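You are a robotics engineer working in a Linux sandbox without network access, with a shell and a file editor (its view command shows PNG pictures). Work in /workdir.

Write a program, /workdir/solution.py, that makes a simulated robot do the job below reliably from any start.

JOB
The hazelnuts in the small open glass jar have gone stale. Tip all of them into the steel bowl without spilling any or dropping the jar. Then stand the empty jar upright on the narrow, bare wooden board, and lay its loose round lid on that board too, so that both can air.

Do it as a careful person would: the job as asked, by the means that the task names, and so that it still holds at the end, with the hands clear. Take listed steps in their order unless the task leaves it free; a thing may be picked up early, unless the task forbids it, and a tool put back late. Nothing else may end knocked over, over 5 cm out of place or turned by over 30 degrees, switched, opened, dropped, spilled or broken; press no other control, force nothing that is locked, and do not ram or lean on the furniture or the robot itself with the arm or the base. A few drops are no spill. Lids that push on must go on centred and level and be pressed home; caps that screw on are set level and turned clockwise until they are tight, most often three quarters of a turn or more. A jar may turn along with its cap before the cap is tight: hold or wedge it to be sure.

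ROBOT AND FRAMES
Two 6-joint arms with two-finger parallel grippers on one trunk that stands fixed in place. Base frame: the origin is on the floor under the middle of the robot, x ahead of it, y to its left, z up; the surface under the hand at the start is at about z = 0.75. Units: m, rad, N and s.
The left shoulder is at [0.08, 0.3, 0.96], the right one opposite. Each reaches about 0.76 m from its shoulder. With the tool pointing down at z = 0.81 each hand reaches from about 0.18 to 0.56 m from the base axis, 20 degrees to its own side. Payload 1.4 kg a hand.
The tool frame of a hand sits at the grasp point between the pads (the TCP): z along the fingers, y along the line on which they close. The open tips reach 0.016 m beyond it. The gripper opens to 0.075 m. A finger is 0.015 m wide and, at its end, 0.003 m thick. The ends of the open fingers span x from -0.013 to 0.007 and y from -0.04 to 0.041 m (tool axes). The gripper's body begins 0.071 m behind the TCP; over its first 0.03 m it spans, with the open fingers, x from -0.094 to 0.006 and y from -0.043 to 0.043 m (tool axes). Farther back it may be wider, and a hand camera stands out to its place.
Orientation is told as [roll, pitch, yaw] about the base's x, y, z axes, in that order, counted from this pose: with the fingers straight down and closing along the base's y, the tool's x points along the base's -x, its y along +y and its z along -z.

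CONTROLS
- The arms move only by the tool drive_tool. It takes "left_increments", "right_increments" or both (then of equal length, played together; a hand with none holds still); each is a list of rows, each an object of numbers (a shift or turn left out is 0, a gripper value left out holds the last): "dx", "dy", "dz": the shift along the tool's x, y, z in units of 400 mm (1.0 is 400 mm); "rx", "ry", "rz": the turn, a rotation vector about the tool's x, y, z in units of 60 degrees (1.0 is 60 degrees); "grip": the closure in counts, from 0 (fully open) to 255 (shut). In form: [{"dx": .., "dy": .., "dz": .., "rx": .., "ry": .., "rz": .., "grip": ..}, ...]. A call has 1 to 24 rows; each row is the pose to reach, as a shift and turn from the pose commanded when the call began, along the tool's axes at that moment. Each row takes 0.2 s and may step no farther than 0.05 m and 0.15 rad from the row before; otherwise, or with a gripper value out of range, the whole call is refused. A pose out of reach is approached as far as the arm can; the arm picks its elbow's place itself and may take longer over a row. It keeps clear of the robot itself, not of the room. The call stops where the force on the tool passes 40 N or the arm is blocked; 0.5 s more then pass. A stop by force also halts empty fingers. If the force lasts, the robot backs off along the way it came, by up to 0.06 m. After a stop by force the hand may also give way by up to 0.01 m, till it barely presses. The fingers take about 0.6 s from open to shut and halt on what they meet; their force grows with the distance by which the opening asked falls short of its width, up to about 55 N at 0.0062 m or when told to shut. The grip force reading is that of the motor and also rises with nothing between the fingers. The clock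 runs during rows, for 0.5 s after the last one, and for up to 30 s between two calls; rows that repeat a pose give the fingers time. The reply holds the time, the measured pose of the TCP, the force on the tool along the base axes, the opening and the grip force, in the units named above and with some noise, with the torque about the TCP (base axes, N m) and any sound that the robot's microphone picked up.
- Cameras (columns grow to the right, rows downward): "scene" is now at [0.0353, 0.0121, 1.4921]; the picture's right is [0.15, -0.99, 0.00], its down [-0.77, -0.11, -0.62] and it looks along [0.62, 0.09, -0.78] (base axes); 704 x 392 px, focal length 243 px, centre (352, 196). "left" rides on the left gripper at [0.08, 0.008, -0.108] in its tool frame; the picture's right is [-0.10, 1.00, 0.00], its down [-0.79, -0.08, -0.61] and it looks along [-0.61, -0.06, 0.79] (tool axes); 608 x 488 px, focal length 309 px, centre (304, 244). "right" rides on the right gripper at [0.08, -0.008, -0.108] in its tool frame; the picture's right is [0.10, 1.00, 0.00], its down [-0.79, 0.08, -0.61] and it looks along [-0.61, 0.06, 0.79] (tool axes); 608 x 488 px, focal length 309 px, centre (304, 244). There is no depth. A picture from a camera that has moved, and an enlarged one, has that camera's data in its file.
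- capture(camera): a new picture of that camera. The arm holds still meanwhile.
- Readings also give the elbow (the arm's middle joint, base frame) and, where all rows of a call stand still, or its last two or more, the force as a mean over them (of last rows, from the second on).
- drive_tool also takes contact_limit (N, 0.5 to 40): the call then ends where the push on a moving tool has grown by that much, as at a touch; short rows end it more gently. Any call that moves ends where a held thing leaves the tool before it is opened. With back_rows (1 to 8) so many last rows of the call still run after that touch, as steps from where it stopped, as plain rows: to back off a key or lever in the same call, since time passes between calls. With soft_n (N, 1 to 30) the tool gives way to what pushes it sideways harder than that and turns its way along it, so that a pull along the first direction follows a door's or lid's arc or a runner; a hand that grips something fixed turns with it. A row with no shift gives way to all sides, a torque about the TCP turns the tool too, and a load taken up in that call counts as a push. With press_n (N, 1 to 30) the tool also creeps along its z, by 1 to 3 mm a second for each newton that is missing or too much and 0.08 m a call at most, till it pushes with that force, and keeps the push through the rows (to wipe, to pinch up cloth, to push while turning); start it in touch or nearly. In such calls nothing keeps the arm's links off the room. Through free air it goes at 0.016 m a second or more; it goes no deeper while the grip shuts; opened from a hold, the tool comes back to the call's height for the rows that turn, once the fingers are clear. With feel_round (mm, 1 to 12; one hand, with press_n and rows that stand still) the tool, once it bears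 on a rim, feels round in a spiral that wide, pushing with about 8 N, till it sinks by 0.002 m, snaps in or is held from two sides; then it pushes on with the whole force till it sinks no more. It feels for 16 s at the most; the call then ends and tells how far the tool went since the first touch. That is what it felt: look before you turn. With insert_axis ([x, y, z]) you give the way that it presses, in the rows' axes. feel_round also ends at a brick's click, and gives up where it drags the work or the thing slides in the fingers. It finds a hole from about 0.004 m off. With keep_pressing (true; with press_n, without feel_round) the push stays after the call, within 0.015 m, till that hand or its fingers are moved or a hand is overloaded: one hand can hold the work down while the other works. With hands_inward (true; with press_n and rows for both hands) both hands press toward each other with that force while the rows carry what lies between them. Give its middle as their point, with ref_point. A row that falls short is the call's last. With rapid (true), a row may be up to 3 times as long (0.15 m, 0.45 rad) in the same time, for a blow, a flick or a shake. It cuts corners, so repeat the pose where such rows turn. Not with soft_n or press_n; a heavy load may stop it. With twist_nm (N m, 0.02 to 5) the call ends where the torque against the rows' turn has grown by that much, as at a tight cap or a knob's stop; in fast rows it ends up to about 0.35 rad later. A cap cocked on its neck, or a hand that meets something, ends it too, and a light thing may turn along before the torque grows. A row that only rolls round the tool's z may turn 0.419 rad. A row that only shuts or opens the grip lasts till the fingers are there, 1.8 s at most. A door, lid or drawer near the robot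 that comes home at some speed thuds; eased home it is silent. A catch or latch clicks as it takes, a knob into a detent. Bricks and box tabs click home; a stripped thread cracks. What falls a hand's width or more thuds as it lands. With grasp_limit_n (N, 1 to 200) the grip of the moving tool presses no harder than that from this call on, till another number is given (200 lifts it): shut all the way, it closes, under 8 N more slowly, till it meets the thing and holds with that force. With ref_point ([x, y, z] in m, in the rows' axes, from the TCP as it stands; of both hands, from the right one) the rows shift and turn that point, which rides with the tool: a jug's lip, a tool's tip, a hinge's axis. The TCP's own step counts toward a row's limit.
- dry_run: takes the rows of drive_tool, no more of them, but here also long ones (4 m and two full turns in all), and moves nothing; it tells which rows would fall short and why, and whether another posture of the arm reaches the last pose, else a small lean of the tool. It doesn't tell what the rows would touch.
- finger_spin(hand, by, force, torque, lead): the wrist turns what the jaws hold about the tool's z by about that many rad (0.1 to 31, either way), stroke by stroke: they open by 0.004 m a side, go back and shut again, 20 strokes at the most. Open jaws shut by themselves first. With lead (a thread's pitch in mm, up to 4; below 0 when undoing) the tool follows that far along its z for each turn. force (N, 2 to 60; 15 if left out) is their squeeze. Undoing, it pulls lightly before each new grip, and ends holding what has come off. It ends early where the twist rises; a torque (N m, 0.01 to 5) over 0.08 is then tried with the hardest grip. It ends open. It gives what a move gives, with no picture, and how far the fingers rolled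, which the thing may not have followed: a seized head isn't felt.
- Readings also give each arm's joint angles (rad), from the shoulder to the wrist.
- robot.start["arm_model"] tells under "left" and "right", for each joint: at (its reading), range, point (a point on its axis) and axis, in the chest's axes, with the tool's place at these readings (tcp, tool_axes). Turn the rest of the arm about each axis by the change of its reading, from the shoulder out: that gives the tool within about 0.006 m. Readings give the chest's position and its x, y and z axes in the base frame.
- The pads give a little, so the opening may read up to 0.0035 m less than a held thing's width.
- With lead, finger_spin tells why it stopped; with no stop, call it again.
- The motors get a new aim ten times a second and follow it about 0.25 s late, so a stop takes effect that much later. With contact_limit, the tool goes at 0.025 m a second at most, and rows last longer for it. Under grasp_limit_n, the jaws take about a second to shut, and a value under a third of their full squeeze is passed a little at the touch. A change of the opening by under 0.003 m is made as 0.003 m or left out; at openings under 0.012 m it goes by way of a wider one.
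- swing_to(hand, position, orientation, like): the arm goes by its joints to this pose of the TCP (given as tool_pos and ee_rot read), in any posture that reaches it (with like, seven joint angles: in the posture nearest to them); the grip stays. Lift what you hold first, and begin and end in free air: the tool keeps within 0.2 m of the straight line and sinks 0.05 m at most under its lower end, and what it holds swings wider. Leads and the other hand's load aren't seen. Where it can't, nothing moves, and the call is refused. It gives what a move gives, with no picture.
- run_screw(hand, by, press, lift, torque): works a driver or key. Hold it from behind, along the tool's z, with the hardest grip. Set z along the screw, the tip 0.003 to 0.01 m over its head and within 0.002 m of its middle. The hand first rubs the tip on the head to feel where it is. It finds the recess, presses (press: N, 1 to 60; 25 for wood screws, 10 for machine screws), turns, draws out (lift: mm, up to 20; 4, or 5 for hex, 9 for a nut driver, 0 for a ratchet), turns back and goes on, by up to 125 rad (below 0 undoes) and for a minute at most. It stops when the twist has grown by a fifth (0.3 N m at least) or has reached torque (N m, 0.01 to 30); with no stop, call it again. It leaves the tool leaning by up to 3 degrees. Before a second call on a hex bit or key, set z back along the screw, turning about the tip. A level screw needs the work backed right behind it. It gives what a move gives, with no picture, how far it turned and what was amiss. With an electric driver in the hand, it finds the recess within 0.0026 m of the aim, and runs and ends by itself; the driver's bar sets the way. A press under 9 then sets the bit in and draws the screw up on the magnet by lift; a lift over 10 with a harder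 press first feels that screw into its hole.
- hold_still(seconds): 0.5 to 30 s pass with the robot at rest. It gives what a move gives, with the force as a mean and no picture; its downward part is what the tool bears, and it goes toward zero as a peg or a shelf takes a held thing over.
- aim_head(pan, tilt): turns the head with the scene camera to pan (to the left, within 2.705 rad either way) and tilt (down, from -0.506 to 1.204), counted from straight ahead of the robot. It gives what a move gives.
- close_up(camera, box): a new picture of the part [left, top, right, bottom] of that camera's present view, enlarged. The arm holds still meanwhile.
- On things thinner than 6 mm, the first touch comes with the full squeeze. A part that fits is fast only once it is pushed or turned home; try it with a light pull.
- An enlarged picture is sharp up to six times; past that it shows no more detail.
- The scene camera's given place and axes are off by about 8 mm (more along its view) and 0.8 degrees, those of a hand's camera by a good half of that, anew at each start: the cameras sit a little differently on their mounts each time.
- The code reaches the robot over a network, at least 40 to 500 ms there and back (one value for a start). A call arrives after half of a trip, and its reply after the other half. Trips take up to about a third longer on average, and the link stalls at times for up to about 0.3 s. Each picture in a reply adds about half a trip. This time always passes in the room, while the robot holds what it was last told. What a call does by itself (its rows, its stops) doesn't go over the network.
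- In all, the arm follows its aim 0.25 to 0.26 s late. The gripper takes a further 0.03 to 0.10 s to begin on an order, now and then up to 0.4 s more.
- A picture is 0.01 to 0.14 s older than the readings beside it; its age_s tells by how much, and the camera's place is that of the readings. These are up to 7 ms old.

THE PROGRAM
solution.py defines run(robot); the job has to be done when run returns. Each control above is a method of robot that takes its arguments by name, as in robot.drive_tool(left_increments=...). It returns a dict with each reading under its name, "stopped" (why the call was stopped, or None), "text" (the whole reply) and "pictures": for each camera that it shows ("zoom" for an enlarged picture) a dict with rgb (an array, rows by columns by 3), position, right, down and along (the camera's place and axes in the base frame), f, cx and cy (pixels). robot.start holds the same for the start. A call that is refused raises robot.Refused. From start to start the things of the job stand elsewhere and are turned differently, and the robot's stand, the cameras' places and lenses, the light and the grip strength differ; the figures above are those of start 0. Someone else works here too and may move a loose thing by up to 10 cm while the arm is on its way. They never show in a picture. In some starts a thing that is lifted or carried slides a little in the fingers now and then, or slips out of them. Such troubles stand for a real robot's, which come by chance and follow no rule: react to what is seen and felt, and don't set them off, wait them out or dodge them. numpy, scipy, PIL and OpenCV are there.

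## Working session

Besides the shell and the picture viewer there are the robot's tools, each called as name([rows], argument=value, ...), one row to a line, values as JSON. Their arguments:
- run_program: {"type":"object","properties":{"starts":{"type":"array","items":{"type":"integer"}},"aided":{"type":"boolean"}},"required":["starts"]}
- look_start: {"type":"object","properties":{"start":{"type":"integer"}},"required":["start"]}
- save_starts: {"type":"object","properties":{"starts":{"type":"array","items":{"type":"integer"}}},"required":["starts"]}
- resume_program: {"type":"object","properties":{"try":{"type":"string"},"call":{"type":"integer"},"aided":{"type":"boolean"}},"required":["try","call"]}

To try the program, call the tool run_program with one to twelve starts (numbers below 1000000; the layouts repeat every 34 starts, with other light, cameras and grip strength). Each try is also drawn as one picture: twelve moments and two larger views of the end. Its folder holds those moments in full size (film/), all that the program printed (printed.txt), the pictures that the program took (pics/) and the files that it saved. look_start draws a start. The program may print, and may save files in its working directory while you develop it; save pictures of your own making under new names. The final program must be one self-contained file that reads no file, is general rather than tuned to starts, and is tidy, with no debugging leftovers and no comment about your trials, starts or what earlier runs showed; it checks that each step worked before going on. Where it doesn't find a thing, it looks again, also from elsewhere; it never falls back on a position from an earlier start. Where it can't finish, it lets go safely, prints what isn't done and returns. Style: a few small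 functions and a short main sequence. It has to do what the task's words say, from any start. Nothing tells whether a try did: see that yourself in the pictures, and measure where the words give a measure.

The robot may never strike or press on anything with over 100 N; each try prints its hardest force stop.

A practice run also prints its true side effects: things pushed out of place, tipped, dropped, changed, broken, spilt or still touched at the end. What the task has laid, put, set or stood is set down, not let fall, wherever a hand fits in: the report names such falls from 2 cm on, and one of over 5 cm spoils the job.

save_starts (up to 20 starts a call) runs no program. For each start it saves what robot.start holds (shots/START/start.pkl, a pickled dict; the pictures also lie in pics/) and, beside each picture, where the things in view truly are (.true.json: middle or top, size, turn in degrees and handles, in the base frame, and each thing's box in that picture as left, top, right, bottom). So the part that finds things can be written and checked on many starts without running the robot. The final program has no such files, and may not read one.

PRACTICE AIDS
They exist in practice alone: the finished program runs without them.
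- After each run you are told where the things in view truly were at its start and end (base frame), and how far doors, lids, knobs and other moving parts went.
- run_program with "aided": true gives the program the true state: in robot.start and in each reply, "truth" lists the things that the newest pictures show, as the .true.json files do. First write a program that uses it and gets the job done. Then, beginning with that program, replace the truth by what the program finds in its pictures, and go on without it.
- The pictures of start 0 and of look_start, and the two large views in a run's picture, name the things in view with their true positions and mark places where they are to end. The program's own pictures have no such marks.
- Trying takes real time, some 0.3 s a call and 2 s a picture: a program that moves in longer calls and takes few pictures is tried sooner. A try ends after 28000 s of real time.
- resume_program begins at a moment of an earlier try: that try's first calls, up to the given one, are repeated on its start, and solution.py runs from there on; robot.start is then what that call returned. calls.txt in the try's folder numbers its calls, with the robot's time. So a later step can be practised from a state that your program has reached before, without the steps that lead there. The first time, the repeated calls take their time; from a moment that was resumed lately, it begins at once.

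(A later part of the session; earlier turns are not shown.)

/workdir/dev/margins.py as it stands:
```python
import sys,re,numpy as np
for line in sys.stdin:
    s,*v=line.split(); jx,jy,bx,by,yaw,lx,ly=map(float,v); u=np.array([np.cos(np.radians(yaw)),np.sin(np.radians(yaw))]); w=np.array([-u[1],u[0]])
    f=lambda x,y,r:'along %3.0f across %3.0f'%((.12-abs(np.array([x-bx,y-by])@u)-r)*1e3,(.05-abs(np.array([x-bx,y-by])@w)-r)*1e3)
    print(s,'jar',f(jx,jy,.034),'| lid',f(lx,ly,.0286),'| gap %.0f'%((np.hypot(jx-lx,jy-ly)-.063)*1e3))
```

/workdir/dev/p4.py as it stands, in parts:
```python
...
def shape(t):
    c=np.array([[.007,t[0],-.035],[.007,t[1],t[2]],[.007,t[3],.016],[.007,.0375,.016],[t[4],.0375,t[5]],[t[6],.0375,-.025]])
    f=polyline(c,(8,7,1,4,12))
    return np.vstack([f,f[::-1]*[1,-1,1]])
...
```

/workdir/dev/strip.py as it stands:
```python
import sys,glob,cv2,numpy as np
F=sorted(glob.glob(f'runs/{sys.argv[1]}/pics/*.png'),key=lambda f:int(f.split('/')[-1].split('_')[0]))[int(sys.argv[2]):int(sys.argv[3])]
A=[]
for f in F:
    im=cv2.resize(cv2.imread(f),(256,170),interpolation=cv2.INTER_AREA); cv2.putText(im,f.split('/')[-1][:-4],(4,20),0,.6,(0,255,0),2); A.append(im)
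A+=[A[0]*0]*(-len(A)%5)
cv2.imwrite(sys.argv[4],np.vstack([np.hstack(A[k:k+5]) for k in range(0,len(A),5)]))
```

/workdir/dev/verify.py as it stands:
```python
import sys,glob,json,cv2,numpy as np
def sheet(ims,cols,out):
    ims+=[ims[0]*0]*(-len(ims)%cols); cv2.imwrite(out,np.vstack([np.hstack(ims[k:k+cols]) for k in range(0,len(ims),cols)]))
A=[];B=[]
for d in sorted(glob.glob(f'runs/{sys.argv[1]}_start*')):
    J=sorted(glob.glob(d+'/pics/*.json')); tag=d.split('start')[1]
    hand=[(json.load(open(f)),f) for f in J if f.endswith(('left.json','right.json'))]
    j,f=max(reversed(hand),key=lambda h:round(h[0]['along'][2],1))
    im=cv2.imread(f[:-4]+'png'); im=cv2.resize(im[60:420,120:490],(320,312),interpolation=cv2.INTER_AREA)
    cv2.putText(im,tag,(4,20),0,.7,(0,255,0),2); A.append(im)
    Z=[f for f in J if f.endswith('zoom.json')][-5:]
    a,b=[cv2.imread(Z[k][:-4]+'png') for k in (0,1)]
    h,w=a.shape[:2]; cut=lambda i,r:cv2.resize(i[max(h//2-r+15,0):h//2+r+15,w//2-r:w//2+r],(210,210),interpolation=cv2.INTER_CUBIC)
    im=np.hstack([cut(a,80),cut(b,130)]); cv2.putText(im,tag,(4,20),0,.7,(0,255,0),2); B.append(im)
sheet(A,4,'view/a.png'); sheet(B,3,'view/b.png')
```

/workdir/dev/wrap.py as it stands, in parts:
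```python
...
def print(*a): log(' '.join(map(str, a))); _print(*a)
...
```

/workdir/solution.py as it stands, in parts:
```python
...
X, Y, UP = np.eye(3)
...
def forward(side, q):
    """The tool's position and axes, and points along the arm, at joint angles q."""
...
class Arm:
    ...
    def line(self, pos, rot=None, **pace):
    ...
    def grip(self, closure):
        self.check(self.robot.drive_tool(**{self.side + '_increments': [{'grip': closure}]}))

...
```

View /workdir/view/x.png

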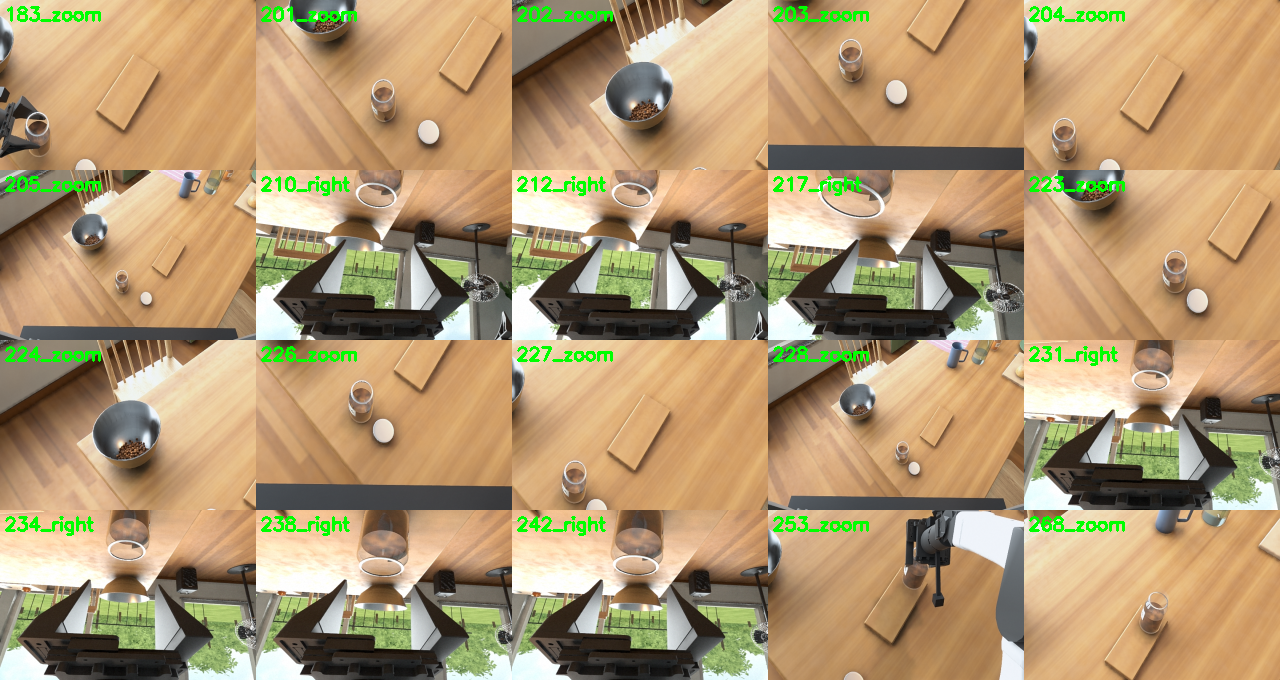

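```bash
cd /workdir; ls runs/042_start3015/pics | grep png | tr '\n' ' '; python dev/strip.py 042_start3015 30 70 view/y.png
```

```text
000_left.png 000_right.png 000_scene.png 002_scene.png 011_zoom.png 012_zoom.png 013_zoom.png 014_zoom.png 016_zoom.png 017_zoom.png 023_right.png 025_right.png 033_zoom.png 035_zoom.png 036_zoom.png 037_zoom.png 038_zoom.png 044_right.png 046_right.png 051_right.png 056_right.png 098_zoom.png 099_zoom.png 100_zoom.png 102_zoom.png 103_zoom.png 107_left.png 109_left.png 114_left.png 116_left.png 121_left.png 126_left.png 155_left.png 214_left.png 258_zoom.png 274_zoom.png 275_zoom.png 276_zoom.png 277_zoom.png 278_zoom.png 283_right.png 285_right.png 289_right.png 293_right.png 322_zoom.png 337_zoom.png 338_zoom.png 339_zoom.png 340_zoom.png 341_zoom.png 345_right.png 347_right.png 351_right.png 355_right.png 366_zoom.png 381_zoom.png 382_zoom.png 383_zoom.png 384_zoom.png 385_zoom.png 
```

View /workdir/view/y.png

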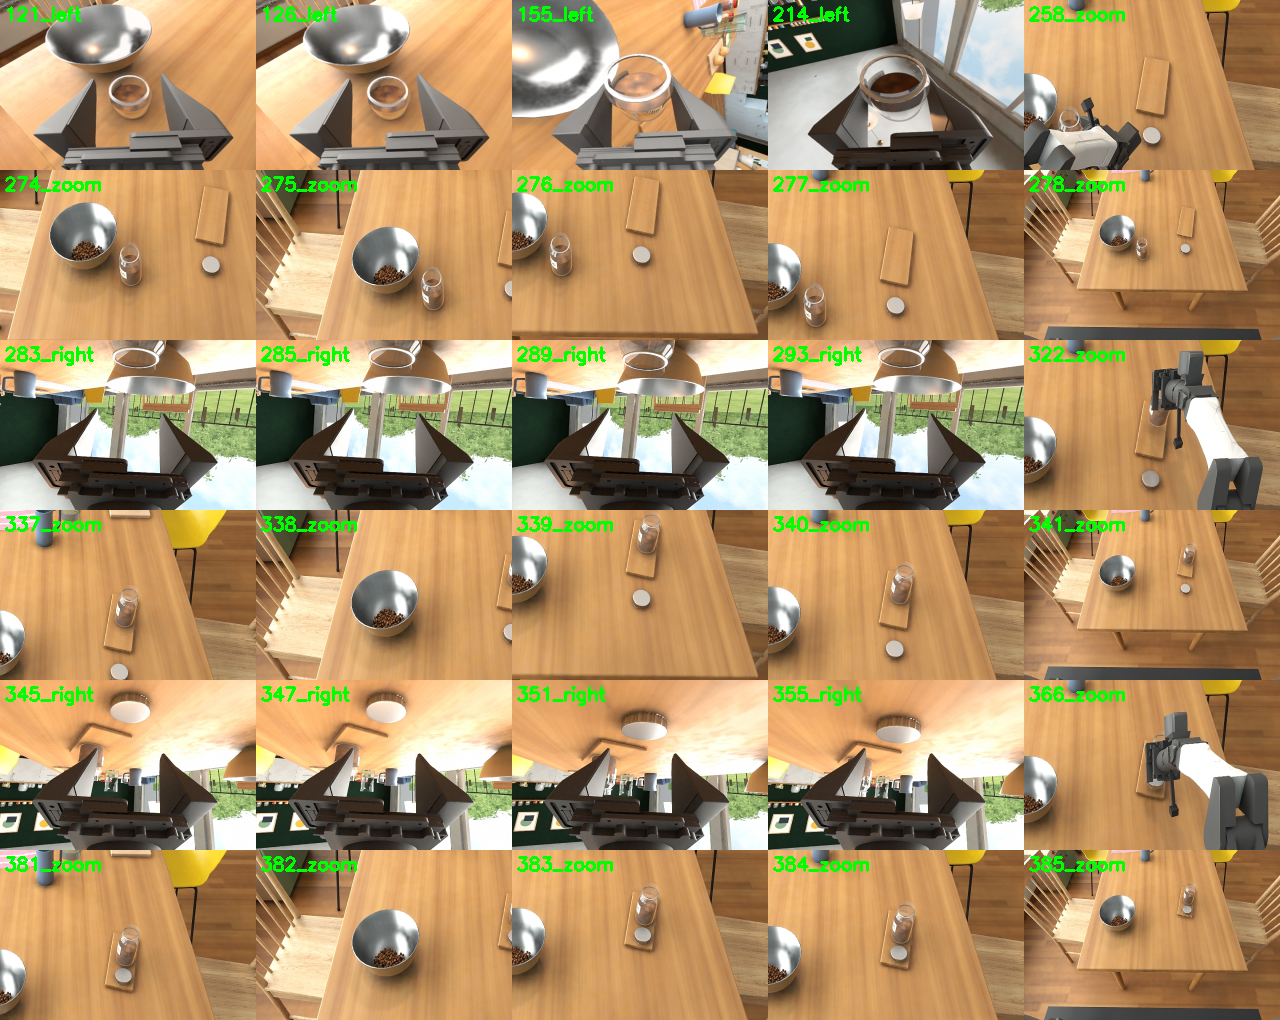

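```bash
cd /workdir; cp solution.py dev/solution_final_041.py; cat >> solution.py <<'EOF'


_pick, DROPPED = pick, set()


def pick(scene, arm, name, dip):
    _pick(scene, arm, name, dip)
    key = (name, dip > 90)
    if key not in DROPPED:
        DROPPED.add(key)
        print('TEST: letting go of', name, dip)
        load, arm.load, arm.weight = arm.load, None, 0.0
        arm.grip(0)
        arm.line(forward(arm.side, arm.goal)[0] + UP * 0.045)
        arm.load = load
        arm.grip(255)
EOF
python -m py_compile solution.py && echo ok
```

```text
ok
```

run_program(starts=[3003,3014,3028], aided=true)

```text
start 3003: the program ran to its end; ended at 456 s after 373 calls; force stops 0; side effects: none; picture: runs/044_start3003/film.png
truly, at the start (base frame, m): hazelnuts jar middle [0.371, 0.025, 0.807], turned -165.0 degrees; mixing bowl middle [0.687, 0.061, 0.801], turned -28.0 degrees; serving board middle [0.506, -0.201, 0.756], turned -90.0 degrees; lid middle [0.264, -0.052, 0.757], turned 135.0 degrees
truly, at the end (base frame, m): hazelnuts jar middle [0.501, -0.257, 0.819], turned 153.0 degrees; mixing bowl middle [0.687, 0.061, 0.801], turned -28.0 degrees; serving board middle [0.506, -0.201, 0.756], turned -90.0 degrees; lid middle [0.499, -0.134, 0.769], turned 116.0 degrees
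TEST: letting go of jar 154
Trouble: the jar slipped out of the hand.
TEST: letting go of jar 55
Trouble: the jar slipped out of the hand.
TEST: letting go of lid 75
Trouble: the lid slipped out of the hand.
Done: the hazelnuts are in the bowl, and the jar and its lid are on the board.

start 3014: the program ran to its end; ended at 455 s after 338 calls; force stops 0; side effects: none; picture: runs/044_start3014/film.png
truly, at the start (base frame, m): hazelnuts jar middle [0.484, -0.062, 0.807], turned -71.0 degrees; mixing bowl middle [0.575, 0.2, 0.801], turned 166.0 degrees; serving board middle [0.671, -0.136, 0.756], turned 34.0 degrees; lid middle [0.48, -0.196, 0.757], turned -180.0 degrees
truly, at the end (base frame, m): hazelnuts jar middle [0.699, -0.113, 0.819], turned -84.0 degrees; mixing bowl middle [0.575, 0.2, 0.801], turned 166.0 degrees; serving board middle [0.671, -0.136, 0.756], turned 34.0 degrees; lid middle [0.614, -0.172, 0.769], turned -168.0 degrees
TEST: letting go of jar 154
Trouble: the jar slipped out of the hand.
TEST: letting go of jar 42
Trouble: the jar slipped out of the hand.
TEST: letting go of lid 60
Trouble: the lid slipped out of the hand.
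Done: the hazelnuts are in the bowl, and the jar and its lid are on the board.

start 3028: the program ran to its end; ended at 356 s after 247 calls; force stops 0; side effects: none; picture: runs/044_start3028/film.png
truly, at the start (base frame, m): hazelnuts jar middle [0.325, 0.146, 0.807], turned -37.0 degrees; mixing bowl middle [0.486, 0.478, 0.801], turned -135.0 degrees; serving board middle [0.501, -0.054, 0.756], turned 90.0 degrees; lid middle [0.33, -0.034, 0.757], turned -180.0 degrees
truly, at the end (base frame, m): hazelnuts jar middle [0.506, -0.004, 0.819], turned -51.0 degrees; mixing bowl middle [0.486, 0.478, 0.801], turned -135.0 degrees; serving board middle [0.501, -0.054, 0.756], turned 90.0 degrees; lid middle [0.499, -0.117, 0.769], turned -150.0 degrees
TEST: letting go of jar 154
Trouble: the jar slipped out of the hand.
TEST: letting go of lid 60
Trouble: the lid slipped out of the hand.
Done: the hazelnuts are in the bowl, and the jar and its lid are on the board.
```

```bash
cd /workdir; cp dev/solution_final_041.py solution.py; md5sum solution.py
```

```text
31d1de83fc52d8aa29abd09a373943c2  solution.py
```

run_program(starts=[48211,530977,912346])

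```text
start 48211: the program ran to its end; ended at 315 s after 256 calls; force stops 0; side effects: none; picture: runs/045_start48211/film.png
truly, at the start (base frame, m): hazelnuts jar middle [0.371, 0.172, 0.807], turned 126.0 degrees; mixing bowl middle [0.587, 0.191, 0.801], turned -8.0 degrees; serving board middle [0.643, -0.093, 0.756], turned 165.0 degrees; lid middle [0.38, -0.148, 0.757], turned -180.0 degrees
truly, at the end (base frame, m): hazelnuts jar middle [0.693, -0.095, 0.819], turned 91.0 degrees; mixing bowl middle [0.587, 0.191, 0.801], turned -8.0 degrees; serving board middle [0.643, -0.093, 0.756], turned 165.0 degrees; lid middle [0.577, -0.078, 0.769], turned 162.0 degrees
Done: the hazelnuts are in the bowl, and the jar and its lid are on the board.

start 530977: the program ran to its end; ended at 314 s after 265 calls; force stops 0; side effects: none; picture: runs/045_start530977/film.png
truly, at the start (base frame, m): hazelnuts jar middle [0.371, 0.172, 0.807], turned 126.0 degrees; mixing bowl middle [0.587, 0.191, 0.801], turned -8.0 degrees; serving board middle [0.643, -0.093, 0.756], turned 165.0 degrees; lid middle [0.38, -0.148, 0.757], turned -180.0 degrees
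truly, at the end (base frame, m): hazelnuts jar middle [0.699, -0.096, 0.819], turned 91.0 degrees; mixing bowl middle [0.587, 0.191, 0.801], turned -8.0 degrees; serving board middle [0.643, -0.093, 0.756], turned 165.0 degrees; lid middle [0.578, -0.077, 0.769], turned 167.0 degrees
Done: the hazelnuts are in the bowl, and the jar and its lid are on the board.

start 912346: the program ran to its end; ended at 271 s after 267 calls; force stops 0; side effects: none; picture: runs/045_start912346/film.png
truly, at the start (base frame, m): hazelnuts jar middle [0.511, -0.027, 0.807], turned -110.0 degrees; mixing bowl middle [0.62, 0.161, 0.801], turned 75.0 degrees; serving board middle [0.734, -0.283, 0.756], turned -79.0 degrees; lid middle [0.599, -0.25, 0.757], turned -180.0 degrees
truly, at the end (base frame, m): hazelnuts jar middle [0.749, -0.342, 0.819], turned -144.0 degrees; mixing bowl middle [0.62, 0.161, 0.801], turned 75.0 degrees; serving board middle [0.734, -0.283, 0.756], turned -80.0 degrees; lid middle [0.721, -0.221, 0.769], turned 174.0 degrees
Done: the hazelnuts are in the bowl, and the jar and its lid are on the board.
```

```bash
cd /workdir; md5sum solution.py; python dev/margins.py <<EOF
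48211 0.693 -0.095 0.643 -0.093 165 0.577 -0.078
530977 0.699 -0.096 0.643 -0.093 165 0.578 -0.077
912346 0.749 -0.342 0.734 -0.283 -80 0.721 -0.221
EOF
python dev/verify.py 045; python - <<'EOF'
import cv2,numpy as np
a,b=cv2.imread('view/a.png'),cv2.imread('view/b.png')
w=max(a.shape[1],b.shape[1]); pad=lambda i:np.pad(i,((0,0),(0,w-i.shape[1]),(0,0)))
cv2.imwrite('view/c.png',np.vstack([pad(a),pad(b)]))
EOF
```

```text
31d1de83fc52d8aa29abd09a373943c2  solution.py
48211 jar along  37 across   5 | lid along  24 across  19 | gap 54
530977 jar along  31 across   4 | lid along  24 across  20 | gap 59
912346 jar along  25 across  11 | lid along  28 across  19 | gap 61
```

View /workdir/view/c.png

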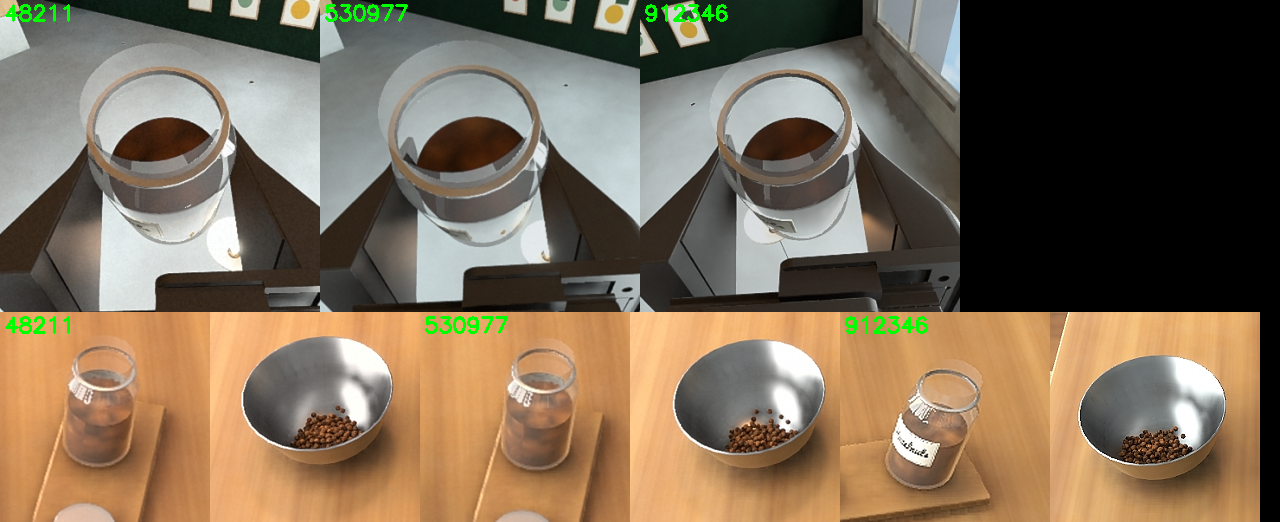

